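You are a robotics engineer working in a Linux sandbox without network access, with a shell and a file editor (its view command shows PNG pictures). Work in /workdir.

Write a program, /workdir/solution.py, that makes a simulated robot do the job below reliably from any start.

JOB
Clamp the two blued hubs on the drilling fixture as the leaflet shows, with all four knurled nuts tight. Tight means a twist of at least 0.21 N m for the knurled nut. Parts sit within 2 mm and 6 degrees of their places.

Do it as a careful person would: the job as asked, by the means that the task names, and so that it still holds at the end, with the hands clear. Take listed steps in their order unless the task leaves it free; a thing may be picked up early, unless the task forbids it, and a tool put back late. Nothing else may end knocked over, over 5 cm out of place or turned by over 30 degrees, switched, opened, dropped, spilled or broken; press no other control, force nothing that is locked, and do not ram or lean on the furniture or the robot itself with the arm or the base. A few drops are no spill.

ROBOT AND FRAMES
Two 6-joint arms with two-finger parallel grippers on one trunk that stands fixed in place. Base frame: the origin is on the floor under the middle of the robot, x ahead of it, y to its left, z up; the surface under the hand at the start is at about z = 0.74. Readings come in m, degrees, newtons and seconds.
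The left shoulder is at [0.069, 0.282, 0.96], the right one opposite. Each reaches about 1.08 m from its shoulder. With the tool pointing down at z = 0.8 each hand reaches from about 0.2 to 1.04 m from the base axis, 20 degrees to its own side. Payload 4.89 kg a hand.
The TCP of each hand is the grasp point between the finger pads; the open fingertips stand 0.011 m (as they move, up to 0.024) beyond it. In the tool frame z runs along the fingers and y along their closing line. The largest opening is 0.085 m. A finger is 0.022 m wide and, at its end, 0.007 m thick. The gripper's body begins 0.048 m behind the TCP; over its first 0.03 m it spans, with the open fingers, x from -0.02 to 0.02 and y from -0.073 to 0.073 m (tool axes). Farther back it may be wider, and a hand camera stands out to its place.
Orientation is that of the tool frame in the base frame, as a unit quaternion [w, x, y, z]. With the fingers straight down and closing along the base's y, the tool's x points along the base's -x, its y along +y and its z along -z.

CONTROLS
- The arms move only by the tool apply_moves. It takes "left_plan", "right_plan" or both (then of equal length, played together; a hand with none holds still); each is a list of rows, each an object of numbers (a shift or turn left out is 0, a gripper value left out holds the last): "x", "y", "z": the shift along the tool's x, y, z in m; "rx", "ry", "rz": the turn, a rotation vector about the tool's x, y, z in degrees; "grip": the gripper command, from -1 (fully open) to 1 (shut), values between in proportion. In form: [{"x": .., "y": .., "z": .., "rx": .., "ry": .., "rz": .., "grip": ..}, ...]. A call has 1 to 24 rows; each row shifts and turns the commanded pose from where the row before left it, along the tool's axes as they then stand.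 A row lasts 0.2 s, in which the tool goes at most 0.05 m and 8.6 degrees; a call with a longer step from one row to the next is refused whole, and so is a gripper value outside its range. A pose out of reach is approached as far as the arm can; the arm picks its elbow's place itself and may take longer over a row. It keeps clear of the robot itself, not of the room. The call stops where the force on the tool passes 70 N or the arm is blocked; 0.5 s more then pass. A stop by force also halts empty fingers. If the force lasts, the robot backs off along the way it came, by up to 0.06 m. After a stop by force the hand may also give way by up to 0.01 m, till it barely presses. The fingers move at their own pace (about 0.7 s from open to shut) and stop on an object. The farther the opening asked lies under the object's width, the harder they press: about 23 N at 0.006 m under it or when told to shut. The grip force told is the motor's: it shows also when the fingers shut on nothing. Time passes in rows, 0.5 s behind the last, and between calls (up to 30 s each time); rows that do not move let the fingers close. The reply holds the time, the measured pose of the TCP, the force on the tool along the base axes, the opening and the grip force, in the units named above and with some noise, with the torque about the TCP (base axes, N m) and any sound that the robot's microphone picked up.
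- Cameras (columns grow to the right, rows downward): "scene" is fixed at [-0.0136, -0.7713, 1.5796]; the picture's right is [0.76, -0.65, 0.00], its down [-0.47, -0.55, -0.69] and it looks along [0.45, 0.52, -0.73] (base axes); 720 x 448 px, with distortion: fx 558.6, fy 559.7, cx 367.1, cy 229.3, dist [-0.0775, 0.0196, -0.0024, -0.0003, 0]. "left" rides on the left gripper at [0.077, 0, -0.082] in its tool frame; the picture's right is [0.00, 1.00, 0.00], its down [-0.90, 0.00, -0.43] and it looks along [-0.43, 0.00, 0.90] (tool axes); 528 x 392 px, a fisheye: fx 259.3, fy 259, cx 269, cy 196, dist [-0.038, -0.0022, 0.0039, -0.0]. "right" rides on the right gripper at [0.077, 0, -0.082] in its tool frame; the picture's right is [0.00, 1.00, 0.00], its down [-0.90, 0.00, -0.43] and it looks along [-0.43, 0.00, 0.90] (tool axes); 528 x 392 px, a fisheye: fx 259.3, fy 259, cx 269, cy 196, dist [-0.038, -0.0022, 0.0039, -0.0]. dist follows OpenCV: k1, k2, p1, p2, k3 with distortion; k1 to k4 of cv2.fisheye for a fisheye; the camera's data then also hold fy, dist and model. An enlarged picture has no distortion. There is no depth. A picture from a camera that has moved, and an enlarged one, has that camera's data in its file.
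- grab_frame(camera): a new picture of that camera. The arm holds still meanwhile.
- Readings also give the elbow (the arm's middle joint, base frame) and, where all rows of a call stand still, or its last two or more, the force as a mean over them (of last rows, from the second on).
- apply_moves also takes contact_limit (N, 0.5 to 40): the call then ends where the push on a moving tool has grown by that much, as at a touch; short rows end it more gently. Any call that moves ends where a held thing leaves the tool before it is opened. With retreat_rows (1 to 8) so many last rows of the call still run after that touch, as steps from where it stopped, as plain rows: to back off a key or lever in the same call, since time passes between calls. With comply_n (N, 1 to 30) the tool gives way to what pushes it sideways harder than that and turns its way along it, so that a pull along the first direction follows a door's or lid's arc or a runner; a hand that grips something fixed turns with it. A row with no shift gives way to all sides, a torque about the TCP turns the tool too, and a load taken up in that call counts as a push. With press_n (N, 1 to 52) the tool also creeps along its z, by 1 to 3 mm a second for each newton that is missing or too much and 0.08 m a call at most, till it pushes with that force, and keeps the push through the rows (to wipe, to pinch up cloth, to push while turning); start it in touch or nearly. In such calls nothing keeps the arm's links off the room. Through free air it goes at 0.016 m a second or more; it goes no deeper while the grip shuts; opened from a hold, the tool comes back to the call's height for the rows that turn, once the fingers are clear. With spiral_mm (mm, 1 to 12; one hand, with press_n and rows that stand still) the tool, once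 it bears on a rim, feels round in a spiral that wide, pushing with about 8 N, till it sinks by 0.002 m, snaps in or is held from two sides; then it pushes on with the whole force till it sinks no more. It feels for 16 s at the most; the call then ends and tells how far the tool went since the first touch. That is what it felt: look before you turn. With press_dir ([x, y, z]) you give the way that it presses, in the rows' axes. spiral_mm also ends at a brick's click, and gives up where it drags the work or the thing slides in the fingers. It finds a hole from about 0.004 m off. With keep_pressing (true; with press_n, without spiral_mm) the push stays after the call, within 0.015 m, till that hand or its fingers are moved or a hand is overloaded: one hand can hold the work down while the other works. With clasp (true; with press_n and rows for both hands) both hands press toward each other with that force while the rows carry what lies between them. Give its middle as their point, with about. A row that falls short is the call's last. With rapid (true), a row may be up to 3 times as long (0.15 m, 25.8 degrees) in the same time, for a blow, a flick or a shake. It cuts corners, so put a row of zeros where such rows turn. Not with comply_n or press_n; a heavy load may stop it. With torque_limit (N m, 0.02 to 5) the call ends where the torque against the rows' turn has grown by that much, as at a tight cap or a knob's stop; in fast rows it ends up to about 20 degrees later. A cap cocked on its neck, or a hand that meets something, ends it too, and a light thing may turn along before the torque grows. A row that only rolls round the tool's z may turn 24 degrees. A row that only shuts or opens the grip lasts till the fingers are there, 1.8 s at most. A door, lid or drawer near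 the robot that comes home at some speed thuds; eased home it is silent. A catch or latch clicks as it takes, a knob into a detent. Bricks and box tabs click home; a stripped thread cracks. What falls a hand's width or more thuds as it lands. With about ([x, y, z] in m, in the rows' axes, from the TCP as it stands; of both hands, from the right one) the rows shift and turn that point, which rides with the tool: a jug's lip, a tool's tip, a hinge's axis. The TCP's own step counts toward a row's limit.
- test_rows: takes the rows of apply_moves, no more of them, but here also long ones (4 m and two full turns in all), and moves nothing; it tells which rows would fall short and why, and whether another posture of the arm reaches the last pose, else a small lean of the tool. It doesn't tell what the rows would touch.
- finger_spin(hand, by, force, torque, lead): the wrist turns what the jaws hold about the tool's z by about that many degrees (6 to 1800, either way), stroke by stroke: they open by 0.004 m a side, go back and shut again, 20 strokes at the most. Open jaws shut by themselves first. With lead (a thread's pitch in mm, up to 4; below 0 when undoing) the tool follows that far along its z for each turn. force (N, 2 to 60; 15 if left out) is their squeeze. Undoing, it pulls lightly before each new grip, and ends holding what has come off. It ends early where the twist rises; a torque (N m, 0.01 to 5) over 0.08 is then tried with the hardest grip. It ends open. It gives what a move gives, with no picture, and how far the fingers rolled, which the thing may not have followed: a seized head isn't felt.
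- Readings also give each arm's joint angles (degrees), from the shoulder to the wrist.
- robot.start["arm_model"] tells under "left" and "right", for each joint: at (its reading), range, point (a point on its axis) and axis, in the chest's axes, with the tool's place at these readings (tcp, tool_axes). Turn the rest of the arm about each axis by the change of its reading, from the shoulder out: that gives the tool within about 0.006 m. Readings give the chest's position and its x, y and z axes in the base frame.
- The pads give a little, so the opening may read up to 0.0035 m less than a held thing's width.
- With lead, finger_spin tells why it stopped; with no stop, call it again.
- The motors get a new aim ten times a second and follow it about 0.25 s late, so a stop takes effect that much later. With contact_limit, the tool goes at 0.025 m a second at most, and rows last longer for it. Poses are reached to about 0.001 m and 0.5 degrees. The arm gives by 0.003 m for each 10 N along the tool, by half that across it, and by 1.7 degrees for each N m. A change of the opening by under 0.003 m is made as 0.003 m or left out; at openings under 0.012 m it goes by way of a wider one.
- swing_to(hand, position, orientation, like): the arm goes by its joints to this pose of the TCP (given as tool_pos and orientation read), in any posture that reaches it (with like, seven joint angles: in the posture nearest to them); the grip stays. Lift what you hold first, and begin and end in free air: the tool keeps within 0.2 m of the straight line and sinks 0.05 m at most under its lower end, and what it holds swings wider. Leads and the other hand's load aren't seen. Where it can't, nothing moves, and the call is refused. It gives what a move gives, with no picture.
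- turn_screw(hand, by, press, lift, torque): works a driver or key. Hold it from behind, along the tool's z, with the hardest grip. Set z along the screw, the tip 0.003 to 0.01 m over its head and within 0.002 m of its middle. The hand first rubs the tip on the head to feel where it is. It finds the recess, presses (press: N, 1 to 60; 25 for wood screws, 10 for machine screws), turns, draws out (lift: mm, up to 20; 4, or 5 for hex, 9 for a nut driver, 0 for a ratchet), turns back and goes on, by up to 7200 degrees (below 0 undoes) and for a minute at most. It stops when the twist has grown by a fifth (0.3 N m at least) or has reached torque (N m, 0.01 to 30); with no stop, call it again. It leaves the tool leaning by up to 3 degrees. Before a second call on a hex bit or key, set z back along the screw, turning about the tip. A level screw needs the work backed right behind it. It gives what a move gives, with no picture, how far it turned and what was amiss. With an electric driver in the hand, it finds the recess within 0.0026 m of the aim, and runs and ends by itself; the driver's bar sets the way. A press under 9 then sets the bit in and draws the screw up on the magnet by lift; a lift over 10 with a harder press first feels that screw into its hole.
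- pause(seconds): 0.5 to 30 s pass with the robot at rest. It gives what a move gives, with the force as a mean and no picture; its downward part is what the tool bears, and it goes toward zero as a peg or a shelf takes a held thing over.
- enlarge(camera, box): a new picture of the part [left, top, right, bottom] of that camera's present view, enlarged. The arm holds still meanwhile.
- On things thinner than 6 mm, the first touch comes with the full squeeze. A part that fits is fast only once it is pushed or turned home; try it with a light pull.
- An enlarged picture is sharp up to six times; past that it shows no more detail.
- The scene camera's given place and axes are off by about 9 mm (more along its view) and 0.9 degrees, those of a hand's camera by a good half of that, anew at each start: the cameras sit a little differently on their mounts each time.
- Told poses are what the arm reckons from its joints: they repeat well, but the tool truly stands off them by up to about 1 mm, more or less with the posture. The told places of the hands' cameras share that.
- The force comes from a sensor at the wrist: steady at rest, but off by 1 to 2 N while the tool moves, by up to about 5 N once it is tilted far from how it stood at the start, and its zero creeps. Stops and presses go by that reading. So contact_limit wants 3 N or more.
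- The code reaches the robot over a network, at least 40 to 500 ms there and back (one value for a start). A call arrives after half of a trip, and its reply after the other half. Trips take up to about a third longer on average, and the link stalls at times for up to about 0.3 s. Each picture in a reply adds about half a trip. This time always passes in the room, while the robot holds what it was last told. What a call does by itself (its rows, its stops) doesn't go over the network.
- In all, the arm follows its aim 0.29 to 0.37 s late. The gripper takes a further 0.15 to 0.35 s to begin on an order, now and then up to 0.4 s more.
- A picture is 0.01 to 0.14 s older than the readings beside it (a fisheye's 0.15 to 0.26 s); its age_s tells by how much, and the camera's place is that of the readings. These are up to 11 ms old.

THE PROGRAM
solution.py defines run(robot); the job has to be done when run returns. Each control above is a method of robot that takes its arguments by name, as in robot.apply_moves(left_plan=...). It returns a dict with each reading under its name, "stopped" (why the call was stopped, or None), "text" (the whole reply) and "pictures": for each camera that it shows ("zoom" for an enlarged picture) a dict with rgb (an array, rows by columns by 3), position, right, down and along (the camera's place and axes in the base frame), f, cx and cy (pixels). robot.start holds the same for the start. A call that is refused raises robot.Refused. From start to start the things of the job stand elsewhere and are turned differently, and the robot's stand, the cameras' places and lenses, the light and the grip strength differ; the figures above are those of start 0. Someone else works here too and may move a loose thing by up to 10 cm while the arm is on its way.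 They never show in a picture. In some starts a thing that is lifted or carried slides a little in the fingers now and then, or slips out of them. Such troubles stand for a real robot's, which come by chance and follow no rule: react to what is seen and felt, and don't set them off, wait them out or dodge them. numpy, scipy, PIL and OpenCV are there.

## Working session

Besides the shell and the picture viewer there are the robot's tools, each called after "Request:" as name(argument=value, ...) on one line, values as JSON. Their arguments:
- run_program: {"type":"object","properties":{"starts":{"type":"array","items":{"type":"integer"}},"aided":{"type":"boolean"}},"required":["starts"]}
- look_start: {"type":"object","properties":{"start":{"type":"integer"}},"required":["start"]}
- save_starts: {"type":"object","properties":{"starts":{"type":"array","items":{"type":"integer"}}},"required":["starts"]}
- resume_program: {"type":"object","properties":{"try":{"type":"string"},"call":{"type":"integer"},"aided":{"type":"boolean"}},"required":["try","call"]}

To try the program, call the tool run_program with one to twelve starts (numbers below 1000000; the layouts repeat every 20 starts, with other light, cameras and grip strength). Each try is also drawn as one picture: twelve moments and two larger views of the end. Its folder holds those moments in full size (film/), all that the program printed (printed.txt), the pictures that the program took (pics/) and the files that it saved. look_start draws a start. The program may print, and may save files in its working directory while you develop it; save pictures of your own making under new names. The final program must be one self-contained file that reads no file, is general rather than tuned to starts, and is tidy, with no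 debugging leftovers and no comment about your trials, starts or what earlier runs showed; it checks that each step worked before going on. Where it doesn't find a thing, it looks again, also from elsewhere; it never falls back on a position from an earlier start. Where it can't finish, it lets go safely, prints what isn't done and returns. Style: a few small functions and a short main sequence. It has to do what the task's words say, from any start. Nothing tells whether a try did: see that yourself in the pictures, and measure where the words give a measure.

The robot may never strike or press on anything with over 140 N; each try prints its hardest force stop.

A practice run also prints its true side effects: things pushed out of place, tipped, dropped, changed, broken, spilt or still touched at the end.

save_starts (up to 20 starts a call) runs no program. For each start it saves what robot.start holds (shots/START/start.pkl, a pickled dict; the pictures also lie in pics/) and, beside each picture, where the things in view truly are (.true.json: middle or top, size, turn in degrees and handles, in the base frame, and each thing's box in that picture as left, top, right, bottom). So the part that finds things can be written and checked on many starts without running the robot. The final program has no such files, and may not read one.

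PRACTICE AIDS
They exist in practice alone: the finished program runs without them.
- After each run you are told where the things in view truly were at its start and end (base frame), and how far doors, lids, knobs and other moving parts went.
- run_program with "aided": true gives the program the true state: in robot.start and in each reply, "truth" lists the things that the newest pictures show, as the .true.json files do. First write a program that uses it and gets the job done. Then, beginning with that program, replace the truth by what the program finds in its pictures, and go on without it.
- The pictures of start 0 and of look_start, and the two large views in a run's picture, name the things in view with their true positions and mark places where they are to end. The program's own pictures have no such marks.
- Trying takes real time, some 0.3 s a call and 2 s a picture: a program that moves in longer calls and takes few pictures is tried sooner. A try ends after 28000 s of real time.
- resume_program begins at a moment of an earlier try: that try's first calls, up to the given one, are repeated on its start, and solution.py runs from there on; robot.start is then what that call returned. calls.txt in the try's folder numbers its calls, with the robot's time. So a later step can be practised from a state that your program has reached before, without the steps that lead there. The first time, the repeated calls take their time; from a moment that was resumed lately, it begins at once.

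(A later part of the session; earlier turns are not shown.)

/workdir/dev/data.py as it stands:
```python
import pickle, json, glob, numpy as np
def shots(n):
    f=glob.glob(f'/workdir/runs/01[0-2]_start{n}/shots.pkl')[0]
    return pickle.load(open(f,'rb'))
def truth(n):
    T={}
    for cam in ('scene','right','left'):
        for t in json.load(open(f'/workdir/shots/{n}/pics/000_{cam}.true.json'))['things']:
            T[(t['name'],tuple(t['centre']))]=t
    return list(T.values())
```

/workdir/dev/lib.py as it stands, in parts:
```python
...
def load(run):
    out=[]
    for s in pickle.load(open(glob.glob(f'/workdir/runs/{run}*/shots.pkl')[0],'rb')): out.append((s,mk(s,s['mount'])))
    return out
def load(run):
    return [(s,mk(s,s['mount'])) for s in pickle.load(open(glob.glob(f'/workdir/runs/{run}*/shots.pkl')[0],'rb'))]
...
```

```bash
cd /workdir; cat src/60_job.py; cat dev/tail.py dev/sum.sh dev/lib.py
```

```text
# ---------------------------------------------------------------- the job

class Job:
    def __init__(self, robot):
        self.robot = robot
        self.arms = [Arm(robot, "right"), Arm(robot, "left")]
        self.arms[0].other, self.arms[1].other = self.arms[::-1]
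        self.bench = Bench()

    @property
    def plate(self):
        return self.bench.furniture[PLATE].pose

    def use(self, arm):
        arm.other.park()
        return arm

    def view_from(self, arm, spot, height, yaw, lean, target, radius):
        self.use(arm).travel(arm.overhead(spot, height, yaw, lean))
        return arm.look(target, radius)

    # ------------------------------------------------------------ getting to know the bench

    def find_plate(self, arm):
        for x, y in ((0.52, -0.05), (0.7, -0.05), (0.55, -0.3), (0.55, 0.2), (0.4, 0)):
            view = self.view_from(arm, (x, y), 0.48, 0, 10, [x + 0.08, y, BENCH], 0.4)
            for score, pose in scan(view, PLATE.looks[0], most=1):
                if score > 0.4:
                    self.bench.furniture[PLATE] = Part(PLATE, pose)
                    return
        raise Trouble("the fixture was not found")

    def calibrate(self, arm):
        """Find the hand camera's true mounting from views of the plate; returns the plate's pose."""
        look = PLATE.looks[0]
        middle = carry(self.plate, [0, 0, 25 * MM])
        ahead = np.degrees(np.arctan2(*(middle - arm.base)[1::-1]))

        def view_of(point, yaw, offset, height, radius):
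            return self.view_from(arm, point + offset, height, ahead + yaw, 0, point, radius)

        def fit_to(views, start, reaches):
            def plate(numbers):
                return start @ frame(*numbers[:2], yaw=numbers[2])

            numbers = fit(views, look.edges, lambda n, view: view.pose @ inv(view.pose @ nudge(n[3:])) @ plate(n),
                          [0.02, 0.02, 5, 0.01, 0.01, 0.01, 0.02, 0.02, 0.02], reaches)
            arm.mount = arm.mount @ nudge(numbers[3:])
            for view in views:
                view.pose = view.told @ arm.mount
            return plate(numbers)

        far = [view_of(middle, yaw, shift * frame(yaw=ahead)[:3, 0], 0.33, 0.19)
               for yaw, shift in ((-100, 0.02), (0, -0.09), (100, 0.02))]
        rough = [pose[:3, 3] for view in far for _, pose in scan(view, look, most=1) if gap(pose, self.plate) < 0.06]
        plate = fit_to(far, frame(*np.mean(rough or [self.plate[:3, 3]], 0), heading(self.plate)), (40, 30, 15, 8, 4, 2))
        rough_plate = plate
        near = [view_of(carry(plate, [x * MM, y * MM, 25 * MM]), yaw, -0.077 * frame(yaw=ahead + yaw)[:3, 0], 0.21, 0.1)
                for x, y, yaw in ((40, 65, 135), (-40, 65, 45), (-40, -65, -45), (40, -65, -135))]
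        plate = fit_to(far + near, plate, (4, 2, 1, 0.5))
        log("calibrated", plate[:2, 3] / MM, heading(plate), heading(rough_plate), arm.mount[:3, 3] / MM, np.array([100 * view.agreement(look.edges, plate) for view in far + near]))
        if min(view.agreement(look.edges, plate) for view in far + near) < 0.45:
            raise Trouble(f"the {arm.name} camera could not be calibrated")
        return plate

    def find_leaflet(self, arm):
        target = carry(self.plate, [0.24, 0, 0])
        for x, y, lean in ((-0.05, 0, -10), (-0.1, -0.12, -15), (0.05, 0, 25), (0, 0.12, 0)):
            view = self.view_from(arm, carry(self.plate, [x, y, 0]), 0.46, 0, lean, target, 0.36)
            if self.bench.find_furniture(LEAFLET, [view]):
                for each in self.arms:
                    each.fence = self.bench.furniture[LEAFLET].pose
                return
        log("no leaflet")

    def survey(self, arm, offsets, height=0.38):
        """Look down on these places, given from the plate's middle and for the arm's side."""
        spots = [carry(self.plate, [x, y * arm.side, 0]) for x, y in offsets]
        views = [self.view_from(arm, spot - (0.02, 0, 0), height, 0, 8, spot, 0.55 * height) for spot in spots]
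        self.bench.find_furniture(BLOCK, views)
        for view in views:
            self.bench.update(view)

    def explore(self):
        first, second = self.arms
        offsets = ((-0.1, 0.18), (-0.1, 0.45), (0.16, 0.45), (0.16, 0.2))
        self.find_plate(first)
        self.find_leaflet(first)
        self.bench.furniture[PLATE].pose = self.calibrate(first)
        self.survey(first, offsets)
        second.bias = self.plate @ inv(self.calibrate(second))
        second.aim = second.pose
        self.survey(second, offsets)
        log("explored", *[sum(part.kind is kind for part in self.bench.loose) for kind in LOOSE])

    def look_around(self, point):
        arm = min(self.arms, key=lambda arm: abs(point[1] - arm.base[1]) - 0.2 * (arm.aim[2, 3] < BENCH + 0.33))
        self.use(arm).set_opening(0.085)
        view = self.view_from(arm, point - (0.02, 0, 0), 0.38, 0, 8, point, 0.19)
        self.bench.find_furniture(BLOCK, [view])
        self.bench.update(view)
        log("  around", *[(part.kind.name, (part.middle * 1000).round().tolist(), round(float(part.quality), 2)) for part in self.bench.loose if norm(part.middle - point) < 0.15])

    def search(self, kind):
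        """Go over the whole bench, more closely than at first, until a part of this kind turns up."""
        for arm in self.arms:
            self.use(arm).set_opening(0.085)
            for offset in product((-0.16, 0.02, 0.2), (0.06, 0.28, 0.5)):
                self.survey(arm, [offset], 0.38)
                if self.bench.at_hand(kind):
                    return
        raise Trouble(f"no {kind.name} was found")

    # ------------------------------------------------------------ moving one part

    def approach(self, plan):
        """Go down over the part in two steps, checking each time that it still lies there."""
        arm, part, grip = self.use(plan.arm), plan.part, plan.grip
        planned, top = part.pose, max(carry(part.pose, part.look.edges[:, 0])[:, 2])
        tip = carry(plan.start @ grip.tool, [0, 0, fingertip(grip.width)])[2]
        for height in (max(BENCH + 0.105, top + 0.03), top + 0.012):
            hover = raised(plan.start @ grip.tool, height - tip)
            if height > top + 0.02:
                arm.travel(hover)
                arm.set_opening(grip.width + PLAY)
                self.bench.update(arm.look(part.middle, 0.1))
            else:
                arm.move(hover, 0.02)
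                seen = locate(arm.look(part.middle, 0.05), part.kind, part.look, part.pose, self.bench.others(part))
                log("look", (seen.pose - planned)[:2, 3] / MM, (seen.pose - part.pose)[:2, 3] / MM, wrap(heading(seen.pose) - heading(part.pose)), seen.quality)
                if seen.quality > 0.4 and gap(seen.pose, part.pose) < 3 * MM:
                    part.pose = seen.pose
                elif len(part.failed) < 2:
                    raise Trouble(f"the {part.kind.name} is not where it was")
            if part not in self.bench.loose or gap(part.pose, planned) > 6 * MM:
                raise Trouble(f"the {part.kind.name} has moved")
            plan.start, planned = part.pose @ inv(planned) @ plan.start, part.pose
            if crowding(self.bench, part, grip, raised(plan.start @ grip.tool, 0.3 * MM)) == np.inf:
                raise Trouble(f"there is no room round the {part.kind.name}")

    def take(self, plan):
        """Close the jaws on the part; returns its pose in the tool frame."""
        arm, grip = plan.arm, plan.grip
        stopped = arm.move(plan.start @ grip.tool, 0.005, contact_limit=8)
        if stopped and arm.pose[2, 3] > (plan.start @ grip.tool)[2, 3] + 2.5 * MM:
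            raise Trouble(f"the fingers met something at the {plan.part.kind.name}")
        arm.set_opening(grip.width - 9 * MM)
        log("take", stopped, (inv(plan.start @ grip.tool) @ arm.pose)[:3, 3] / MM, arm.opening / MM, arm.read("force"))
        self.check_grip(arm, plan.part.kind, plan.grip)
        self.bench.loose.remove(plan.part)
        held = inv(arm.pose) @ plan.start
        held[1, 3] = 0
        return held

    def check_grip(self, arm, kind, grip):
        if not -4.5 * MM < arm.opening - grip.width < 3 * MM:
            raise Trouble(f"the {kind.name} is not in the fingers")

    def inspect(self, plan, held):
        """Measure where the part sits in the fingers now."""
        arm, edges = plan.arm, plan.part.kind.looks[0].edges
        self.check_grip(arm, plan.part.kind, plan.grip)
        pivot = frame(*carry(held, edges[:, 0].mean(0)))
        view = arm.look(carry(arm.pose, pivot[:3, 3]), 0.03 + plan.part.kind.solids[0][2:5].max() / 2)
        view.note = held

        def shifted(n):
            return pivot @ frame(n[0], n[1], n[2], n[4], n[3]) @ inv(pivot) @ held

        def attempt(slack, reaches):
            n = fit([view], edges, lambda n, _: arm.pose @ shifted(n), slack, reaches)
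            log("  fit", n / [MM, MM, MM, 1, 1], view.agreement(edges, arm.pose @ shifted(n)))
            return view.agreement(edges, arm.pose @ shifted(n)), shifted(n)

        twist = 1 if plan.part.kind is STRAP else 1e-6
        quality, pose = attempt([2 * MM, MM, 1e-7, 1e-6, twist], (2, 1, 0.5, 0.3))
        for reaches in ((2, 1, 0.5, 0.3), (8, 5, 3, 2, 1, 0.5, 0.3)):
            other = attempt([3 * MM, MM, 3 * MM, 5, twist], reaches)
            if other[0] > quality + 0.1:
                quality, pose = other
        return pose

    def lower(self, plan, held, entry):
        """Feel the part down into its place; returns whether it got there."""
        arm, goal = plan.arm, plan.goal @ inv(held)
        arm.move(raised(goal, entry + 4 * MM), 0.015)
        off = (arm.pose - goal)[:2, 3] / MM
        stopped = arm.move(raised(goal, -3 * MM), 2 * MM, contact_limit=8)
        log("lower", off, bool(stopped), (arm.pose - goal)[:3, 3] / MM, arm.read("force"))
        self.check_grip(arm, plan.part.kind, plan.grip)
        if entry and (arm.pose - goal)[2, 3] > 2 * MM:
            arm.follow([arm.aim] * 2, press_n=12, spiral_mm=4, press_dir=[float(c) for c in -arm.aim[2, :3]])
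            log("spiral", {k: v for k, v in arm.reading.items() if not k.startswith(("left", "right", "chest", "text"))}, (arm.pose - goal)[:3, 3] / MM)
            self.check_grip(arm, plan.part.kind, plan.grip)
        return (arm.pose - goal)[2, 3] < 4 * MM or not entry

    def transfer(self, plan, entry):
        arm = plan.arm
        self.approach(plan)
        held = self.take(plan)
        arm.travel(arm.aloft(plan.goal @ inv(held), arm.TRAVEL_HEIGHT)[1])
        for _ in range(3):
            held = self.inspect(plan, held)
            if self.lower(plan, held, entry):
                break
            arm.rise()
        else:
            plan.goal = plan.start
            arm.travel(arm.aloft(plan.goal @ inv(held), arm.TRAVEL_HEIGHT)[1])
            self.lower(plan, self.inspect(plan, held), 0.0)
            self.bench.loose.append(plan.part)
            raise Trouble(f"the {plan.part.kind.name} would not go into its place")
        arm.set_opening(plan.grip.width + PLAY)
        arm.rise()
        if not self.confirm(arm, plan.place):
            raise Trouble(f"the {plan.part.kind.name} does not sit in its place")

    def confirm(self, arm, place):
        """Whether a look shows the part at this place."""
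        view = arm.look(place.middle, 0.055)
        seen = locate(view, place.kind, place.look, place.pose, self.bench.others(place))
        log("confirm", (seen.pose - place.pose)[:2, 3] / MM, seen.quality)
        return seen.quality > 0.4 and gap(seen.pose, place.pose) < 3 * MM

    def recover(self, plan):
        """After a mishap: let go, back off and look where the part has got to."""
        arm = plan.arm
        plan.part.failed.append(plan.grip)
        arm.note(self.robot.pause(seconds=1.5))
        log("  at", arm.pose[:3, 3] / MM, arm.opening / MM, {k: v for k, v in arm.reading.items() if not k.startswith(("left", "right", "chest", "text"))})
        arm.set_opening(plan.grip.width + PLAY)
        arm.rise()
        self.look_around(np.r_[arm.pose[:2, 3], BENCH])

    # ------------------------------------------------------------ the nuts

    def tighten(self, nut):
        """Run a nut that sits on its stud down by long strokes of the wrist, and pull it tight."""
        grip = NUT.grips[0]
        tool = raised(nut.pose, -THREAD) @ grip.tool
        arm = self.use(min(self.arms, key=lambda arm: arm.posture(tool)[0] - 0.15 * (gap(arm.aim, tool) < 0.05)))
        tool = tool @ frame(yaw=-160 - arm.posture(tool)[1])
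        arm.travel(arm.aloft(tool, arm.TRAVEL_HEIGHT)[1])
        arm.set_opening(grip.width + PLAY)
        arm.move(tool, 0.015)
        shut, free = jaws(grip.width - 9 * MM), jaws(grip.width + PLAY)
        for _ in range(12):
            stopped = arm.roll(322, [shut, {"z": 1.5 * MM}], torque_limit=0.2)
            log("stroke", stopped and stopped[:20], arm.posture(arm.aim)[1], arm.read("force"), arm.read("moment") * 100, arm.opening / MM, (arm.pose - tool)[:3, 3] / MM)
            self.check_grip(arm, NUT, grip)
            arm.roll(-160 - arm.posture(arm.aim)[1], [free, {"z": -1.5 * MM}])
            if stopped:
                arm.move(tool)
                if self.pull_tight(arm, shut, free):
                    break
                arm.move(tool)
        else:
            raise Trouble("a nut did not come tight")
        arm.rise()
        nut.pose = raised(nut.pose, -THREAD)
        self.confirm(arm, nut)

    def pull_tight(self, arm, shut, free):
        """Turn the nut in small steps until the wrist feels the twist asked for."""
        arm.act([shut, {}, {}])
        rest, twists = arm.read("moment")[2], []
        while len(twists) < 15 and max(twists, default=0) < 0.45:
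            arm.act([{"rz": 4}, {}, {}])
            twists.append(abs(arm.read("moment")[2] - rest))
        log("pull", rest * 100, np.array(twists) * 100, arm.read("grip_force"), arm.reading["text"][-900:] if len(self.bench.seated) == 17 else "")
        arm.act([free])
        return max(twists) > TIGHT

    # ------------------------------------------------------------ one step of the leaflet

    def install(self, kind, places):
        for _ in range(len(places) + 14):
            if not self.bench.at_hand(kind):
                self.search(kind)
            parts = self.bench.at_hand(kind)
            plan = choose(self.arms, self.bench, parts, places) or choose_detour(self.arms, self.bench, parts, places)
            if not plan:
                raise Trouble(f"there is no way to take a {kind.name}")
            final = plan.place in places
            log("plan", kind.name, plan.arm.name, plan.part.pose[:2, 3], plan.cost, plan.grip.lean, plan.grip.along, plan.goal[:2, 3], final)
            try:
                self.transfer(plan, kind.entry * MM if final else 0.0)
            except Trouble as trouble:
                log("TROUBLE", trouble)
                self.recover(plan)
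                continue
            (self.bench.seated if final else self.bench.loose).append(plan.place)
            if final:
                places.remove(plan.place)
                if kind is NUT:
                    self.tighten(plan.place)
            if not places:
                return
        raise Trouble(f"{len(places)} of the {kind.name}s could not be put in place")

    def places(self, kind, x, height):
        """A step's places on the plate: this far to either side of each pocket, and facing it."""
        return [Part(kind, self.plate @ frame(along * MM, y * MM, height * MM, 180 * (along > 0)))
                for y in POCKETS for along in sorted({-x, x})]


THREAD = 7.3 * MM
TIGHT = 0.27
STEPS = ((RING, 0, 13), (HUB, 0, 19), (POST, 87, 14), (STRAP, 58, 56), (WASHER, 58, 68), (NUT, 58, 80.5))


def run(robot):
    job = Job(robot)
    job.explore()
    for kind, x, height in STEPS:
        job.install(kind, job.places(kind, x, height))
    for arm in job.arms:
        arm.park()


import resource, pickle, sys, time, traceback
SHOTS, LOG = [], []
_clock = [0.0]
def log(*a):
    def f(v):
        if isinstance(v, np.ndarray) and v.ndim: return '[' + ' '.join(f'{x:.3f}' if abs(v).max() < 1.2 and a[0] == 'plan' else f'{x:.1f}' for x in v.ravel()) + ']'
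        if isinstance(v, (float, np.floating, np.ndarray)): return f'{float(v):.2f}'
        return str(v).replace('\n', ' | ')
    with open('log.txt', 'a') as out: out.write(f'{_clock[0]:.0f} #{len(SHOTS)} ' + ' '.join(map(f, a)) + '\n')
_look = Arm.look
def _logged_look(arm, point, radius):
    v = _look(arm, point, radius); _clock[0] = arm.reading['time_s']
    SHOTS.append(dict(rgb=v.rgb.astype(np.uint8), f=v.focal, cx=v.centre[0], cy=v.centre[1], position=v.told[:3, 3], right=v.told[:3, 0], down=v.told[:3, 1], along=v.told[:3, 2], tool=v.tool, opening=v.opening, mount=arm.mount.copy(), tag=sys._getframe(1).f_code.co_name, hand=arm.name, point=np.array(point)))
    return v
Arm.look = _logged_look
_run = run
def run(robot):
    t0 = time.time()
    try:
        _run(robot)
    except Exception:
        log(traceback.format_exc()[-900:]); print(traceback.format_exc()[-120:])
    log('real', time.time() - t0, 'cpu', time.process_time(), 'MB', resource.getrusage(0).ru_maxrss / 1000, resource.getrlimit(resource.RLIMIT_AS), resource.getrlimit(resource.RLIMIT_CPU))
    pickle.dump(SHOTS, open('shots.pkl', 'wb'))
#!/bin/bash
# brief log: calibration, troubles, spirals, pulls
for d in /workdir/runs/$1*; do echo "== $(basename $d)"; grep -E -B${2:-0} 'calibrated|explored|TROUBLE|around|  at |spiral|pull|Traceback|real|False$|no leaflet|gave up' $d/log.txt | grep -v '^--' | sed -e "s/{'stopped': 'stopped in row 2.*'the .* tool went since the first touch'://" -e "s/, 'pictures': {}}//" | cut -c1-${3:-190}; done
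import glob, sys, time
sys.path.insert(0,'/workdir/dev')
from data import *
from PIL import Image
exec(''.join(open(f).read() for f in sorted(glob.glob('/workdir/src/*.py'))))
np.set_printoptions(precision=3,suppress=True,linewidth=200)
def mk(s,mount=np.eye(4)): return View(s,s['tool'],s.get("opening",0.085),mount,s.get("bias",np.eye(4)))
def montage(ims,ncol,out='/tmp/m.png',size=None):
    ims=[Image.fromarray(np.clip(np.nan_to_num(i),0,255).astype(np.uint8)) for i in ims]
    if size: ims=[i.resize((size,size),Image.LANCZOS) for i in ims]
    w=max(i.width for i in ims); h=max(i.height for i in ims)
    M=Image.new('RGB',(w*ncol,h*((len(ims)+ncol-1)//ncol)))
    for k,i in enumerate(ims): M.paste(i,((k%ncol)*w,(k//ncol)*h))
    M.save(out)
def draw(v,edges,pose,img=None,col=(255,0,0)):
    img=v.rgb.copy() if img is None else img
    for p in v.project(edges,pose)[1]: cv2.circle(img,(int(round(p[0])),int(round(p[1]))),1,col,-1)
    return img
def ortho(v,c,z,half,res):
    t=np.arange(-half,half,res); X,Y=np.meshgrid(c[0]-t,c[1]-t,indexing='ij')
    p=v.pixels(np.dstack([X,Y,np.full_like(X,z)])).astype(np.float32)
    return cv2.remap(v.rgb,p[...,0],p[...,1],cv2.INTER_LINEAR)
CAL=pickle.load(open('/workdir/dev/cal.pkl','rb'))
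def views(n): return [(s,mk(s,CAL[n,s['hand']][1])) for s in shots(n)]
def load(run):
    out=[]
    for s in pickle.load(open(glob.glob(f'/workdir/runs/{run}*/shots.pkl')[0],'rb')): out.append((s,mk(s,s['mount'])))
    return out
def load(run):
    return [(s,mk(s,s['mount'])) for s in pickle.load(open(glob.glob(f'/workdir/runs/{run}*/shots.pkl')[0],'rb'))]
class Fake:
    def __init__(s,n=0): s.start=pickle.load(open(f'/workdir/shots/{n}/start.pkl','rb'))
```

```bash
cd /workdir; ls runs | tail -12; grep -h -E 'pull' runs/021*/log.txt | cut -c1-220; echo; cat /tmp/p.py; for d in runs/022*; do echo == $d; tail -n 32 $d/log.txt | cut -c1-200; done
```

```text
019_start28
019_start30
019_start37
020_start30
021_start24
021_start28
021_start30
021_start38
022_start28
022_start30
022_start41
022_start42
585 #96 pull -5.00 [13.0 17.0 22.0 21.0 20.0 23.0 24.0 28.0 18.0 31.0 23.0 21.0 18.0 15.0 12.0] 26.80 time_s: 686.2 | left_tool_pos: [0.36, 0.6612, 1.1202] | left_orientation: [0.0, -0.385, 0.923, 0.001] | left_force: [0
711 #101 pull 0.00 [13.0 16.0 20.0 19.0 21.0 17.0 17.0 16.0 13.0 7.0 0.0 15.0 25.0 18.0 16.0] 26.10 
711 #101 pull 2.00 [17.0 15.0 13.0 13.0 7.0 4.0 15.0 21.0 19.0 17.0 1.0 10.0 3.0 2.0 17.0] 26.30 
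711 #101 pull 2.00 [26.0 20.0 18.0 12.0 11.0 1.0 2.0 20.0 28.0 18.0 20.0 14.0 7.0 3.0 9.0] 23.40 
888 #106 pull 0.00 [8.0 0.0 7.0 13.0 20.0 15.0 17.0 19.0 20.0 21.0 23.0 26.0 19.0 19.0 16.0] 30.30 
888 #106 pull 6.00 [12.0 15.0 15.0 9.0 4.0 4.0 2.0 1.0 13.0 14.0 20.0 14.0 13.0 9.0 6.0] 28.10 
888 #106 pull 1.00 [11.0 3.0 0.0 17.0 24.0 14.0 18.0 15.0 13.0 6.0 1.0 16.0 24.0 19.0 17.0] 29.00 
888 #106 pull 0.00 [16.0 12.0 9.0 6.0 14.0 23.0 22.0 25.0 21.0 15.0 12.0 3.0 18.0 30.0 27.0] 29.60 
1110 #111 pull -2.00 [13.0 21.0 19.0 22.0 22.0 22.0 19.0 19.0 16.0 13.0 11.0 1.0 18.0 23.0 23.0] 27.40 
1110 #111 pull 0.00 [15.0 15.0 14.0 8.0 3.0 12.0 25.0 31.0 26.0 22.0 15.0 12.0 1.0 19.0 27.0] 29.70 
584 #95 pull -5.00 [16.0 20.0 23.0 21.0 26.0 24.0 31.0 32.0 35.0 28.0 24.0 25.0 18.0 3.0 9.0] 29.80 time_s: 679.2 | left_tool_pos: [0.5027, 0.0162, 0.8421] | left_orientation: [-0.001, -0.578, 0.816, -0.003] | left_force
705 #100 pull -5.00 [6.0 13.0 19.0 11.0 20.0 22.0 23.0 27.0 25.0 31.0 20.0 19.0 16.0 13.0 8.0] 25.70 
838 #105 pull -1.00 [4.0 12.0 16.0 17.0 14.0 19.0 17.0 19.0 22.0 21.0 21.0 17.0 13.0 5.0 2.0] 26.10 
838 #105 pull -1.00 [0.0 3.0 21.0 25.0 19.0 22.0 18.0 14.0 5.0 12.0 20.0 15.0 20.0 20.0 15.0] 27.60 
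838 #105 pull -2.00 [17.0 12.0 4.0 10.0 26.0 25.0 22.0 20.0 17.0 13.0 4.0 15.0 26.0 26.0 23.0] 26.60 
838 #105 pull -3.00 [17.0 23.0 28.0 32.0 26.0 19.0 20.0 18.0 14.0 8.0 13.0 23.0 26.0 27.0 19.0] 27.60 
1065 #110 pull 1.00 [13.0 14.0 15.0 23.0 18.0 28.0 26.0 22.0 20.0 16.0 11.0 1.0 18.0 29.0 28.0] 30.60 

def _tight(self, nut):
    robot=self.robot; grip = NUT.grips[0]
    tool = raised(nut.pose, -THREAD) @ grip.tool
    arm = self.use(min(self.arms, key=lambda arm: arm.posture(tool)[0] - 0.15 * (gap(arm.aim, tool) < 0.05)))
    tool = tool @ frame(yaw=-160 - arm.posture(tool)[1])
    arm.travel(arm.aloft(tool, arm.TRAVEL_HEIGHT)[1]); arm.set_opening(grip.width + PLAY); arm.move(tool, 0.015)
    shut, free = jaws(grip.width - 9 * MM), jaws(grip.width + PLAY)
    def yaw():
        r=robot.grab_frame(camera=arm.name)
        t=r['truth']; t=t['things'] if isinstance(t,dict) else t
        return [(x['yaw'],x['centre'][2]) for x in t if 'nut' in x['name'] and x['centre'][2]>.8]
    def back(): arm.roll(-160 - arm.posture(arm.aim)[1], [free]); arm.move(tool)
    for k in range(6):
        arm.roll(322, [shut, {"z": 1.5 * MM}], torque_limit=0.2); back()
    log('pre',yaw())
    for k in range(6):
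        st=arm.act([shut,{}]+[{"rz":5}]*22,torque_limit=0.08); arm.act([free]); log('slow',bool(st),arm.posture(arm.aim)[1],yaw()); back()
        if st: break
    def trial(sign,lim,step,n):
        r0=arm.posture(arm.aim)[1]; arm.act([shut,{},{}]); m0=arm.read('moment')[2]
        st=arm.act([{"rz":sign*step}]*n,torque_limit=lim); m1=arm.read('moment')[2]; g=arm.read('grip_force'); arm.act([free])
        log('limit',sign,lim,step,bool(st),'rolled',arm.posture(arm.aim)[1]-r0,'M',m1-m0,g,yaw())
    for lim in (.12,.16,.2,.25,.3,.35,.4,.5): trial(1,lim,2,12)
    back(); trial(1,.5,8,12); trial(1,.7,23,4); back(); arm.roll(150,[free])
    r=robot.finger_spin(hand=arm.name, by=90, force=60, torque=0.5); arm.note(r); log('spin',r['stopped'],r['fingers rolled'],yaw())
    back(); arm.roll(280,[free])
    for lim in (.12,.16,.2,.25,.3,.35,.4,.5): trial(-1,lim,2,10)
    raise SystemError
Job.tighten=_tight
def _run(robot):
    job = Job(robot); job.explore(); job.install(NUT, job.places(NUT,58,80.5))
== runs/022_start28
99 #24 plan knurled nut left [0.894 0.369] 0.70 0 0 [0.737 -0.034] True
111 #26 look [0.0 0.3] [0.0 0.3] 0.00 0.74
111 #26 take None [-0.0 -0.4 0.4] 29.30 [0.8 0.4 0.8]
119 #27   fit [-0.3 0.0 0.0 0.0 -0.0] 0.69
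119 #27   fit [-0.5 0.0 0.3 -0.5 -0.0] 0.68
119 #27   fit [-0.5 0.0 0.3 -0.5 0.0] 0.68
119 #27 lower [-0.1 -0.1] False [0.5 0.1 0.1] [-0.1 0.9 5.5]
126 #28 confirm [0.2 0.0] 0.76
126 #28 pre []
126 #28 slow False -49.75 []
126 #28 slow True -61.93 []
126 #28 limit 1 0.12 2 True rolled 8.78 M -0.11 22.90 []
126 #28 limit 1 0.16 2 True rolled 2.31 M -0.11 24.70 []
126 #28 limit 1 0.20 2 True rolled 8.52 M -0.26 24.40 []
126 #28 limit 1 0.25 2 True rolled 2.57 M -0.25 24.40 []
126 #28 limit 1 0.30 2 True rolled 7.82 M -0.21 24.30 []
126 #28 limit 1 0.35 2 True rolled 4.73 M -0.09 25.10 []
126 #28 limit 1 0.40 2 False rolled 23.88 M 0.05 24.80 []
126 #28 limit 1 0.50 2 False rolled 23.96 M 0.16 25.00 []
126 #28 limit 1 0.50 8 False rolled 96.02 M 0.36 24.70 []
126 #28 limit 1 0.70 23 False rolled 92.14 M 0.28 25.00 []
126 #28 spin None 90.00 []
126 #28 limit -1 0.12 2 True rolled -7.30 M 0.29 23.20 []
126 #28 limit -1 0.16 2 True rolled -0.66 M 0.27 24.50 []
126 #28 limit -1 0.20 2 True rolled -0.82 M 0.22 24.40 []
126 #28 limit -1 0.25 2 True rolled -1.13 M 0.23 24.60 []
126 #28 limit -1 0.30 2 True rolled -3.86 M 0.14 24.20 []
126 #28 limit -1 0.35 2 False rolled -20.07 M -0.11 24.70 []
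126 #28 limit -1 0.40 2 False rolled -19.87 M 0.00 24.50 []
126 #28 limit -1 0.50 2 False rolled -19.92 M -0.01 24.20 []
126 #28 Traceback (most recent call last): |   File "solution.py", line 1211, in run |     _run(robot) |     ~~~~^^^^^^^ |   File "solution.py", line 1246, in _run |     job = Job(robot); job.explore(
126 #28 real 417.78 cpu 16.39 MB 353.54 (-1, -1) (-1, -1)
== runs/022_start30
104 #24 plan knurled nut left [0.635 0.268] 1.00 0 0 [0.502 0.015] True
116 #26 look [0.7 0.1] [0.7 0.1] -0.00 0.74
116 #26 take None [0.1 0.1 -0.2] 29.10 [-0.1 0.5 0.4]
123 #27   fit [-0.2 0.1 -0.0 -0.0 -0.0] 0.75
123 #27   fit [0.1 0.1 -0.4 -0.5 0.0] 0.75
123 #27   fit [0.6 0.1 0.0 -6.1 -0.0] 0.48
123 #27 lower [-0.4 0.5] True [0.4 -0.5 0.0] [0.1 0.3 0.5]
131 #28 confirm [-0.0 -0.7] 0.71
131 #28 pre []
131 #28 slow False -49.63 []
131 #28 slow True -63.34 []
131 #28 limit 1 0.12 2 True rolled 5.79 M -0.10 31.60 []
131 #28 limit 1 0.16 2 True rolled 3.49 M -0.13 29.60 []
131 #28 limit 1 0.20 2 True rolled 4.00 M -0.13 29.60 []
131 #28 limit 1 0.25 2 True rolled 4.95 M -0.14 29.30 []
131 #28 limit 1 0.30 2 True rolled 3.78 M -0.16 29.30 []
131 #28 limit 1 0.35 2 True rolled 7.53 M -0.12 29.70 []
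131 #28 limit 1 0.40 2 True rolled 1.47 M -0.05 29.30 []
131 #28 limit 1 0.50 2 False rolled 24.17 M 0.06 32.40 []
131 #28 limit 1 0.50 8 False rolled 95.85 M 0.34 30.90 []
131 #28 limit 1 0.70 23 False rolled 92.04 M 0.33 33.10 []
131 #28 spin the twist at the wrist rose to the torque asked for 0.00 []
131 #28 limit -1 0.12 2 True rolled -0.38 M 0.31 32.90 []
131 #28 limit -1 0.16 2 True rolled -0.47 M 0.32 32.20 []
131 #28 limit -1 0.20 2 True rolled -11.13 M 0.29 30.20 []
131 #28 limit -1 0.25 2 True rolled -1.63 M 0.23 29.00 []
131 #28 limit -1 0.30 2 False rolled -19.75 M -0.13 29.30 []
131 #28 limit -1 0.35 2 False rolled -20.28 M -0.01 29.10 []
131 #28 limit -1 0.40 2 False rolled -19.81 M -0.04 28.80 []
131 #28 limit -1 0.50 2 False rolled -20.14 M -0.04 28.50 []
131 #28 Traceback (most recent call last): |   File "solution.py", line 1211, in run |     _run(robot) |     ~~~~^^^^^^^ |   File "solution.py", line 1246, in _run |     job = Job(robot); job.explore(
131 #28 real 437.55 cpu 17.80 MB 349.03 (-1, -1) (-1, -1)
== runs/022_start41
112 #24 plan knurled nut left [0.672 0.227] 1.35 0 0 [0.487 -0.214] True
125 #26 look [0.0 0.0] [0.0 0.0] 0.00 0.64
125 #26 take None [-0.0 -0.0 -0.5] 29.10 [0.2 -0.7 -0.4]
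134 #27   fit [-0.2 -0.4 -0.0 0.0 -0.0] 0.64
134 #27   fit [-0.0 -0.4 -0.2 -0.7 0.0] 0.63
134 #27   fit [1.9 -0.4 -0.6 -26.4 -0.0] 0.36
134 #27 lower [0.7 0.4] True [0.2 -0.2 0.1] [0.1 -0.1 0.0]
143 #28 confirm [0.3 -0.1] 0.72
143 #28 pre []
143 #28 slow False -49.78 []
143 #28 slow True -63.41 []
143 #28 limit 1 0.12 2 True rolled 4.22 M -0.09 33.50 []
143 #28 limit 1 0.16 2 True rolled 2.20 M -0.13 30.30 []
143 #28 limit 1 0.20 2 True rolled 3.36 M -0.17 30.50 []
143 #28 limit 1 0.25 2 True rolled 1.88 M -0.25 31.10 []
143 #28 limit 1 0.30 2 True rolled 3.40 M -0.19 30.50 []
143 #28 limit 1 0.35 2 True rolled 5.52 M -0.13 30.10 []
143 #28 limit 1 0.40 2 True rolled 2.00 M -0.06 31.30 []
143 #28 limit 1 0.50 2 False rolled 23.74 M 0.06 33.70 []
143 #28 limit 1 0.50 8 True rolled 22.98 M -0.03 36.50 []
143 #28 limit 1 0.70 23 False rolled 91.82 M 0.52 37.50 []
143 #28 spin None 90.00 []
143 #28 limit -1 0.12 2 True rolled 0.03 M 0.16 37.90 []
143 #28 limit -1 0.16 2 True rolled 0.01 M 0.14 38.00 []
143 #28 limit -1 0.20 2 True rolled -0.16 M 0.12 37.80 []
143 #28 limit -1 0.25 2 True rolled -0.49 M 0.05 38.20 []
143 #28 limit -1 0.30 2 False rolled -19.84 M -0.05 27.30 []
143 #28 limit -1 0.35 2 False rolled -19.97 M -0.01 34.20 []
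143 #28 limit -1 0.40 2 False rolled -19.85 M 0.01 34.10 []
143 #28 limit -1 0.50 2 False rolled -19.96 M -0.02 30.10 []
143 #28 Traceback (most recent call last): |   File "solution.py", line 1211, in run |     _run(robot) |     ~~~~^^^^^^^ |   File "solution.py", line 1246, in _run |     job = Job(robot); job.explore(
143 #28 real 491.94 cpu 18.17 MB 355.01 (-1, -1) (-1, -1)
== runs/022_start42
109 #24 plan knurled nut left [0.664 0.250] 1.28 0 0 [0.487 -0.215] True
122 #26 look [0.4 -0.3] [0.4 -0.3] 0.00 0.75
122 #26 take None [-0.3 0.3 0.3] 29.10 [-0.1 0.1 0.1]
131 #27   fit [-0.6 -0.7 -0.0 0.0 0.0] 0.79
131 #27   fit [-0.3 -0.7 -0.3 -0.7 -0.0] 0.80
131 #27   fit [-0.1 -0.7 -0.5 -0.8 -0.0] 0.79
131 #27 lower [-1.1 -0.2] False [-0.4 -0.6 -0.1] [-0.6 1.0 6.5]
139 #28 confirm [-0.2 -0.5] 0.75
139 #28 pre []
139 #28 slow False -49.99 []
139 #28 slow True -54.20 []
139 #28 limit 1 0.12 2 True rolled 3.07 M -0.13 22.10 []
139 #28 limit 1 0.16 2 True rolled 1.96 M -0.11 22.50 []
139 #28 limit 1 0.20 2 True rolled 1.40 M -0.09 21.70 []
139 #28 limit 1 0.25 2 True rolled 3.84 M -0.10 22.00 []
139 #28 limit 1 0.30 2 False rolled 23.51 M 0.26 19.60 []
139 #28 limit 1 0.35 2 True rolled 8.96 M 0.00 23.00 []
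139 #28 limit 1 0.40 2 False rolled 24.08 M -0.03 21.70 []
139 #28 limit 1 0.50 2 False rolled 23.94 M 0.16 23.00 []
139 #28 limit 1 0.50 8 False rolled 95.61 M -0.02 20.30 []
139 #28 limit 1 0.70 23 False rolled 92.70 M 0.10 21.70 []
139 #28 spin None 90.00 []
139 #28 limit -1 0.12 2 True rolled 0.01 M 0.17 21.90 []
139 #28 limit -1 0.16 2 True rolled -0.48 M 0.18 21.90 []
139 #28 limit -1 0.20 2 True rolled -0.85 M 0.22 22.10 []
139 #28 limit -1 0.25 2 True rolled -0.77 M 0.19 22.10 []
139 #28 limit -1 0.30 2 False rolled -20.33 M -0.09 21.70 []
139 #28 limit -1 0.35 2 False rolled -19.88 M -0.06 21.90 []
139 #28 limit -1 0.40 2 False rolled -19.89 M 0.00 21.50 []
139 #28 limit -1 0.50 2 False rolled -19.91 M -0.05 22.10 []
139 #28 Traceback (most recent call last): |   File "solution.py", line 1211, in run |     _run(robot) |     ~~~~^^^^^^^ |   File "solution.py", line 1246, in _run |     job = Job(robot); job.explore(
139 #28 real 463.48 cpu 18.70 MB 357.06 (-1, -1) (-1, -1)
```

```bash
cd /workdir; ls runs/021_start24 runs/021_start24/film; cut -c1-170 runs/021_start24/log.txt | head -150
```

```text
runs/021_start24:
calls.txt
film
film.png
log.txt
pics
printed.txt
shots.pkl
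solution.py

runs/021_start24/film:
00_0s.png
01_43s.png
02_88s.png
03_146s.png
04_208s.png
05_290s.png
06_408s.png
07_567s.png
08_742s.png
09_918s.png
10_1073s.png
11_1241s.png
36 #10 calibrated [494.9 -100.3] 0.04 0.02 [3.1 3.2 -2.6] [96.5 91.5 96.9 82.0 96.4 84.9 97.4]
88 #21 calibrated [495.3 -99.0] 0.06 0.26 [1.5 1.0 3.2] [94.4 92.7 94.5 89.8 82.6 93.1 76.3]
103 #25 explored 2 2 4 4 4 4
103 #25 plan nest ring left [0.466 0.361] 4.66 0 0 [0.495 -0.165] True
114 #27 look [-0.1 -0.1] [-0.1 -0.1] -0.00 0.80
114 #27 take None [-0.2 0.1 -0.2] 57.20 [0.3 0.1 0.3]
124 #28   fit [0.3 0.0 -0.0 -0.0 0.0] 0.82
124 #28   fit [0.6 0.1 -0.6 -0.0 -0.0] 0.84
124 #28   fit [0.6 0.1 -0.6 -0.0 -0.0] 0.84
124 #28 lower [-0.1 0.2] True [-0.6 -0.1 8.8] [-0.5 0.9 -2.6]
124 #28 spiral {'stopped': 'stopped in row 2 (left hand): it sank and bears again, or is held from two sides; the commanded pose is now the measured one', 'time_s': 131.4
134 #29 confirm [-0.0 -0.0] 0.90
134 #29 plan nest ring left [0.301 0.290] 15.10 30 0 [0.495 -0.035] True
142 #31 look [0.1 -0.1] [0.1 -0.1] -0.00 0.82
142 #31 take None [-0.5 0.0 0.5] 57.60 [-2.7 -2.3 1.3]
150 #32   fit [0.5 -0.1 -0.0 0.0 0.0] 0.88
150 #32   fit [0.8 -0.1 -0.5 0.1 -0.0] 0.89
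150 #32   fit [0.8 -0.1 -0.5 0.1 0.0] 0.89
150 #32 lower [0.0 0.2] True [0.3 -0.1 0.4] [-1.7 -2.1 -1.9]
159 #33 confirm [0.6 0.4] 0.92
159 #33 plan hub left [0.329 -0.087] 2.90 0 0 [0.495 -0.165] True
166 #35 look [-0.0 -0.1] [-0.0 -0.1] 0.00 0.90
166 #35 take None [-0.7 0.1 -0.1] 31.20 [0.1 0.1 0.7]
173 #36   fit [0.2 -0.4 -0.0 0.0 -0.0] 0.89
173 #36   fit [0.3 -0.4 -0.2 -0.2 0.0] 0.89
173 #36   fit [0.3 -0.4 -0.2 -0.2 0.0] 0.89
173 #36 lower [0.1 0.1] True [-0.1 -0.1 24.4] [-0.1 -0.7 -5.7]
173 #36 spiral {'stopped': 'stopped in row 2 (left hand): it sank and bears again, or is held from two sides; the commanded pose is now the measured one', 'time_s': 186.1
189 #37 confirm [-0.7 -0.6] 0.90
189 #37 plan hub right [0.453 -0.316] 3.51 0 0 [0.495 -0.035] True
204 #39 look [0.0 -0.2] [0.0 -0.2] 0.00 0.91
204 #39 take None [-0.6 0.4 -0.2] 32.00 [-0.1 0.4 -0.1]
211 #40   fit [0.3 -0.8 -0.0 -0.0 -0.0] 0.89
211 #40   fit [0.7 -0.8 -0.7 -0.6 0.0] 0.93
211 #40   fit [0.7 -0.8 -0.7 -0.6 0.0] 0.93
211 #40 lower [-0.0 -0.3] False [0.3 -0.6 0.1] [-0.2 -1.1 -0.6]
220 #41 confirm [0.0 -0.2] 0.93
220 #41 plan heel post left [0.670 0.203] 2.20 0 0 [0.582 -0.035] True
235 #43 look [0.0 -0.1] [0.0 -0.1] -0.00 0.84
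235 #43 take None [-0.4 0.4 0.1] 17.90 [-0.1 -0.4 0.8]
242 #44   fit [-0.3 -0.1 -0.0 0.0 -0.0] 0.65
242 #44   fit [0.4 -0.0 -1.0 -1.6 -0.0] 0.62
242 #44   fit [0.4 -0.0 -1.0 -1.6 -0.0] 0.62
242 #44 lower [-0.1 0.4] False [-0.1 0.0 0.3] [-0.3 -1.5 6.1]
251 #45 confirm [-0.2 0.3] 0.83
251 #45 plan heel post left [0.465 0.271] 2.28 0 0 [0.582 -0.165] True
257 #47 look [0.1 -0.1] [0.1 -0.1] 0.00 0.78
257 #47 take None [-0.5 0.0 -0.1] 17.50 [0.4 -0.6 0.7]
266 #48   fit [0.2 0.2 -0.0 -0.0 0.0] 0.59
266 #48   fit [0.9 0.3 -0.9 -1.1 -0.0] 0.57
266 #48   fit [0.8 0.3 -0.9 -1.0 -0.0] 0.57
266 #48 lower [0.5 0.5] True [0.0 -0.2 -0.0] [-0.1 -0.5 1.3]
274 #49 confirm [-0.1 0.3] 0.73
274 #49 plan heel post left [0.333 0.101] 4.06 0 0 [0.408 -0.035] True
281 #51 look [0.2 -0.1] [0.2 -0.1] -0.00 0.87
281 #51 take None [-0.3 0.4 0.4] 17.50 [0.0 -0.3 0.7]
288 #52   fit [-0.1 -0.1 -0.0 -0.0 -0.0] 0.66
288 #52   fit [0.4 -0.0 -0.7 -1.3 -0.0] 0.66
288 #52   fit [0.4 -0.0 -0.7 -1.4 0.0] 0.67
288 #52 lower [-0.0 -0.3] False [-0.2 -0.2 0.1] [-1.2 1.2 7.2]
296 #53 confirm [-0.2 0.2] 0.92
296 #53 plan heel post left [0.360 0.018] 21.05 -45 0 [0.408 -0.165] True
316 #55 look [0.2 -0.2] [0.2 -0.2] -0.32 1.27
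316 #55 take None [0.1 -0.2 -0.5] 17.50 [0.3 2.4 -1.8]
327 #56   fit [0.5 1.6 0.0 0.0 -0.0] 0.58
327 #56   fit [-2.6 -0.2 3.5 1.7 0.0] 0.32
327 #56   fit [-2.2 -0.4 3.4 3.5 0.0] 0.34
327 #56 lower [0.8 0.3] False [0.9 0.4 -0.1] [0.2 4.7 4.8]
336 #57 confirm [-0.2 -0.4] 0.73
336 #57 plan strap right [0.566 -0.477] 1.18 0 -4 [0.437 -0.165] True
351 #59 look [-0.3 -0.1] [-0.3 -0.1] 0.28 0.75
351 #59 take None [-0.2 -0.0 -0.5] 24.80 [-0.5 0.5 0.6]
358 #60   fit [-0.5 -0.5 -0.0 -0.0 0.0] 0.63
358 #60   fit [1.0 -0.4 -2.4 0.9 -0.1] 0.67
358 #60   fit [1.0 -0.4 -2.4 0.9 -0.2] 0.67
358 #60 lower [-0.4 -0.5] True [-0.1 -0.2 -0.0] [0.0 -0.3 0.9]
368 #61 confirm [-0.5 -0.4] 0.87
368 #61 plan strap right [0.593 -0.367] 2.21 0 -4 [0.437 -0.035] True
376 #63 look [0.0 0.2] [0.0 0.2] -0.14 0.78
376 #63 take None [-0.2 -1.0 0.5] 24.80 [0.1 0.4 0.0]
385 #64   fit [-0.4 -0.2 0.0 0.0 -0.1] 0.61
385 #64   fit [1.1 -0.2 -2.6 0.8 0.3] 0.66
385 #64   fit [1.0 -0.2 -2.6 0.8 0.2] 0.67
385 #64 lower [0.2 0.0] False [0.3 0.6 -0.1] [-0.9 -1.3 4.8]
395 #65 confirm [-0.8 0.4] 0.88
395 #65 plan strap right [0.340 -0.514] 12.69 0 -4 [0.553 -0.165] True
403 #67 look [-0.1 -6.2] [-0.1 -6.2] -4.12 0.15
403 #67 TROUBLE the strap is not where it was
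403 #67   at [342.3 -517.3 788.2] 35.60 {'stopped': None, 'time_s': 405.7, 'pictures': {}}
413 #68   around ('strap', [346.0, -574.0, 746.0], 0.88)
413 #68 plan strap right [0.346 -0.574] 9.86 0 -4 [0.553 -0.165] True
423 #70 look [0.2 -0.1] [0.2 -0.1] 0.22 0.87
423 #70 take None [0.0 0.1 0.1] 24.80 [-2.0 3.0 9.4]
431 #71   fit [1.2 -0.5 0.0 0.0 0.3] 0.73
431 #71   fit [-0.0 -0.6 1.6 -0.8 0.2] 0.75
431 #71   fit [2.2 -0.5 -1.0 0.3 0.1] 0.72
431 #71 lower [-0.6 -0.1] True [0.4 0.0 -0.0] [0.5 -0.2 -0.1]
441 #72 confirm [0.7 0.3] 0.87
441 #72 plan strap right [0.648 -0.042] 13.00 0 -27 [0.553 -0.035] True
448 #74 look [0.5 0.2] [0.5 0.2] 0.59 0.77
448 #74 take None [0.5 -0.2 -0.3] 24.80 [1.0 0.0 0.2]
456 #75   fit [-0.1 -0.6 0.0 0.0 0.1] 0.73
456 #75   fit [-0.6 -0.7 0.5 -1.2 -0.5] 0.69
456 #75   fit [-0.6 -0.7 0.8 -0.7 -0.2] 0.75
456 #75 lower [0.0 -0.2] True [0.4 -0.0 0.1] [0.2 -0.2 -0.1]
466 #76 confirm [0.8 -0.2] 0.86
466 #76 plan washer left [0.542 0.274] 7.97 0 0 [0.437 -0.165] True
479 #78 look [0.8 0.3] [0.8 0.3] 0.00 0.79
479 #78 take None [-0.4 0.1 -0.5] 21.60 [-0.3 0.3 2.9]
487 #79   fit [-0.4 0.3 -0.0 -0.0 0.0] 0.84
487 #79   fit [0.4 0.3 -1.0 -0.0 -0.0] 0.85
487 #79   fit [0.4 0.3 -1.0 -0.0 0.0] 0.85
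487 #79 lower [0.2 0.5] False [0.7 0.0 0.0] [-0.5 1.1 6.2]
496 #80 confirm [0.4 0.1] 0.89
496 #80 plan washer left [0.542 0.225] 7.91 0 0 [0.553 -0.035] True
503 #82 look [-0.3 -0.0] [-0.3 -0.0] -0.00 0.80
503 #82 take None [0.2 -0.1 -0.0] 22.70 [-0.2 0.5 0.7]
509 #83   fit [-0.1 0.1 -0.0 -0.0 0.0] 0.81
509 #83   fit [0.4 0.1 -0.7 -0.3 -0.0] 0.80
509 #83   fit [0.3 0.1 -0.5 -0.5 -0.0] 0.80
509 #83 lower [0.4 -0.5] False [0.6 -0.4 0.2] [-1.3 1.7 5.9]
518 #84 confirm [0.7 -0.2] 0.92
518 #84 plan washer left [0.542 0.174] 8.06 0 0 [0.553 -0.165] True
525 #86 look [0.1 -0.3] [0.1 -0.3] 0.00 0.92
525 #86 take None [-0.1 0.5 0.3] 21.20 [0.0 0.1 0.4]
532 #87   fit [0.1 -0.1 -0.0 0.0 0.0] 0.80
532 #87   fit [1.1 -0.0 -1.4 0.4 -0.0] 0.81
532 #87   fit [0.9 -0.0 -1.1 0.2 -0.0] 0.81
532 #87 lower [-1.1 0.0] False [-0.7 -0.3 0.1] [-0.7 1.4 5.1]
540 #88 confirm [-0.8 -0.1] 0.84
540 #88 plan washer left [0.541 0.125] 8.33 0 0 [0.437 -0.035] True
547 #90 look [0.1 -0.0] [0.1 -0.0] -0.00 0.77
547 #90 take None [0.6 -0.3 0.3] 21.60 [0.0 0.1 0.9]
553 #91   fit [-0.2 0.3 -0.0 -0.0 -0.0] 0.74
553 #91   fit [0.5 0.3 -1.0 0.3 0.0] 0.72
553 #91   fit [-5.1 0.1 10.6 13.0 -0.0] 0.48
553 #91 lower [0.4 -1.0] True [0.7 -0.9 -0.3] [-0.1 0.6 0.1]
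562 #92 confirm [-0.0 -0.6] 0.92
562 #92 plan knurled nut left [0.606 0.363] 1.16 0 0 [0.437 -0.165] True
569 #94 look [0.2 -0.4] [0.2 -0.4] 0.00 0.68
569 #94 take None [-0.6 0.2 -0.3] 29.30 [-0.1 0.4 0.0]
578 #95   fit [-0.4 0.4 -0.0 0.0 0.0] 0.66
578 #95   fit [-0.2 0.5 -0.3 -0.6 -0.0] 0.68
578 #95   fit [-0.1 0.5 -0.3 -1.0 0.0] 0.70
578 #95 lower [0.6 0.9] True [0.3 -0.3 0.1] [0.6 -0.1 0.4]
585 #96 confirm [-0.3 -0.1] 0.70
585 #96 stroke None 162.32 [1.1 0.1 2.7] [5.0 17.0 2.0] 27.90 [-0.2 0.4 -0.7]
585 #96 stroke None 161.81 [0.9 0.7 0.1] [-2.0 15.0 2.0] 28.90 [-0.6 0.1 -1.0]
585 #96 stroke None 162.13 [0.5 -0.4 3.2] [12.0 6.0 3.0] 29.30 [-0.2 0.4 -0.7]
585 #96 stroke None 162.11 [0.4 -0.1 3.5] [8.0 5.0 2.0] 28.30 [-0.3 0.2 -0.7]
```

```bash
cd /workdir; wc -l runs/022_start42/calls.txt; sed -n '95,150p' runs/022_start42/calls.txt | cut -c1-170; python3 - <<'E'
import json,glob
f=sorted(glob.glob('/workdir/shots/2/pics/*scene*.true.json'))[0]
t=json.load(open(f)); print(type(t)); 
t=t['things'] if isinstance(t,dict) else t
for x in t: 
    if 'nut' in x['name']: print(x)
E
```

```text
184 runs/022_start42/calls.txt
95 225.5 s grab_frame
96 227.6 s apply_moves
97 228.8 s apply_moves
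98 235.2 s apply_moves
99 236.7 s apply_moves
100 236.8 s grab_frame
101 238.8 s apply_moves
102 240.0 s apply_moves
103 241.8 s apply_moves
104 243.1 s apply_moves
105 244.5 s apply_moves
106 244.7 s grab_frame
107 246.5 s apply_moves
108 247.7 s apply_moves
109 249.1 s apply_moves
110 249.2 s grab_frame
111 251.3 s apply_moves
112 252.4 s apply_moves
113 253.8 s apply_moves
114 254.0 s grab_frame
115 256.0 s apply_moves
116 257.5 s apply_moves
117 258.9 s apply_moves
118 259.0 s grab_frame
119 260.9 s apply_moves
120 265.7 s apply_moves
121 268.0 s apply_moves
122 268.1 s grab_frame
123 270.2 s apply_moves
124 272.9 s apply_moves
125 274.6 s apply_moves
126 274.7 s grab_frame
127 277.4 s apply_moves
128 281.9 s apply_moves
129 284.6 s apply_moves
130 284.7 s grab_frame
131 287.4 s apply_moves
132 291.4 s apply_moves
133 293.2 s apply_moves
134 293.3 s grab_frame
135 295.2 s apply_moves
136 296.4 s apply_moves
137 298.8 s apply_moves
138 304.1 s apply_moves
139 306.8 s apply_moves
140 306.9 s grab_frame
141 308.8 s apply_moves
142 310.7 s apply_moves
143 312.1 s apply_moves
144 312.3 s grab_frame
145 315.1 s apply_moves
146 316.4 s apply_moves
147 318.7 s apply_moves
148 328.4 s finger_spin
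149 328.5 s grab_frame
150 331.9 s apply_moves
<class 'dict'>
```

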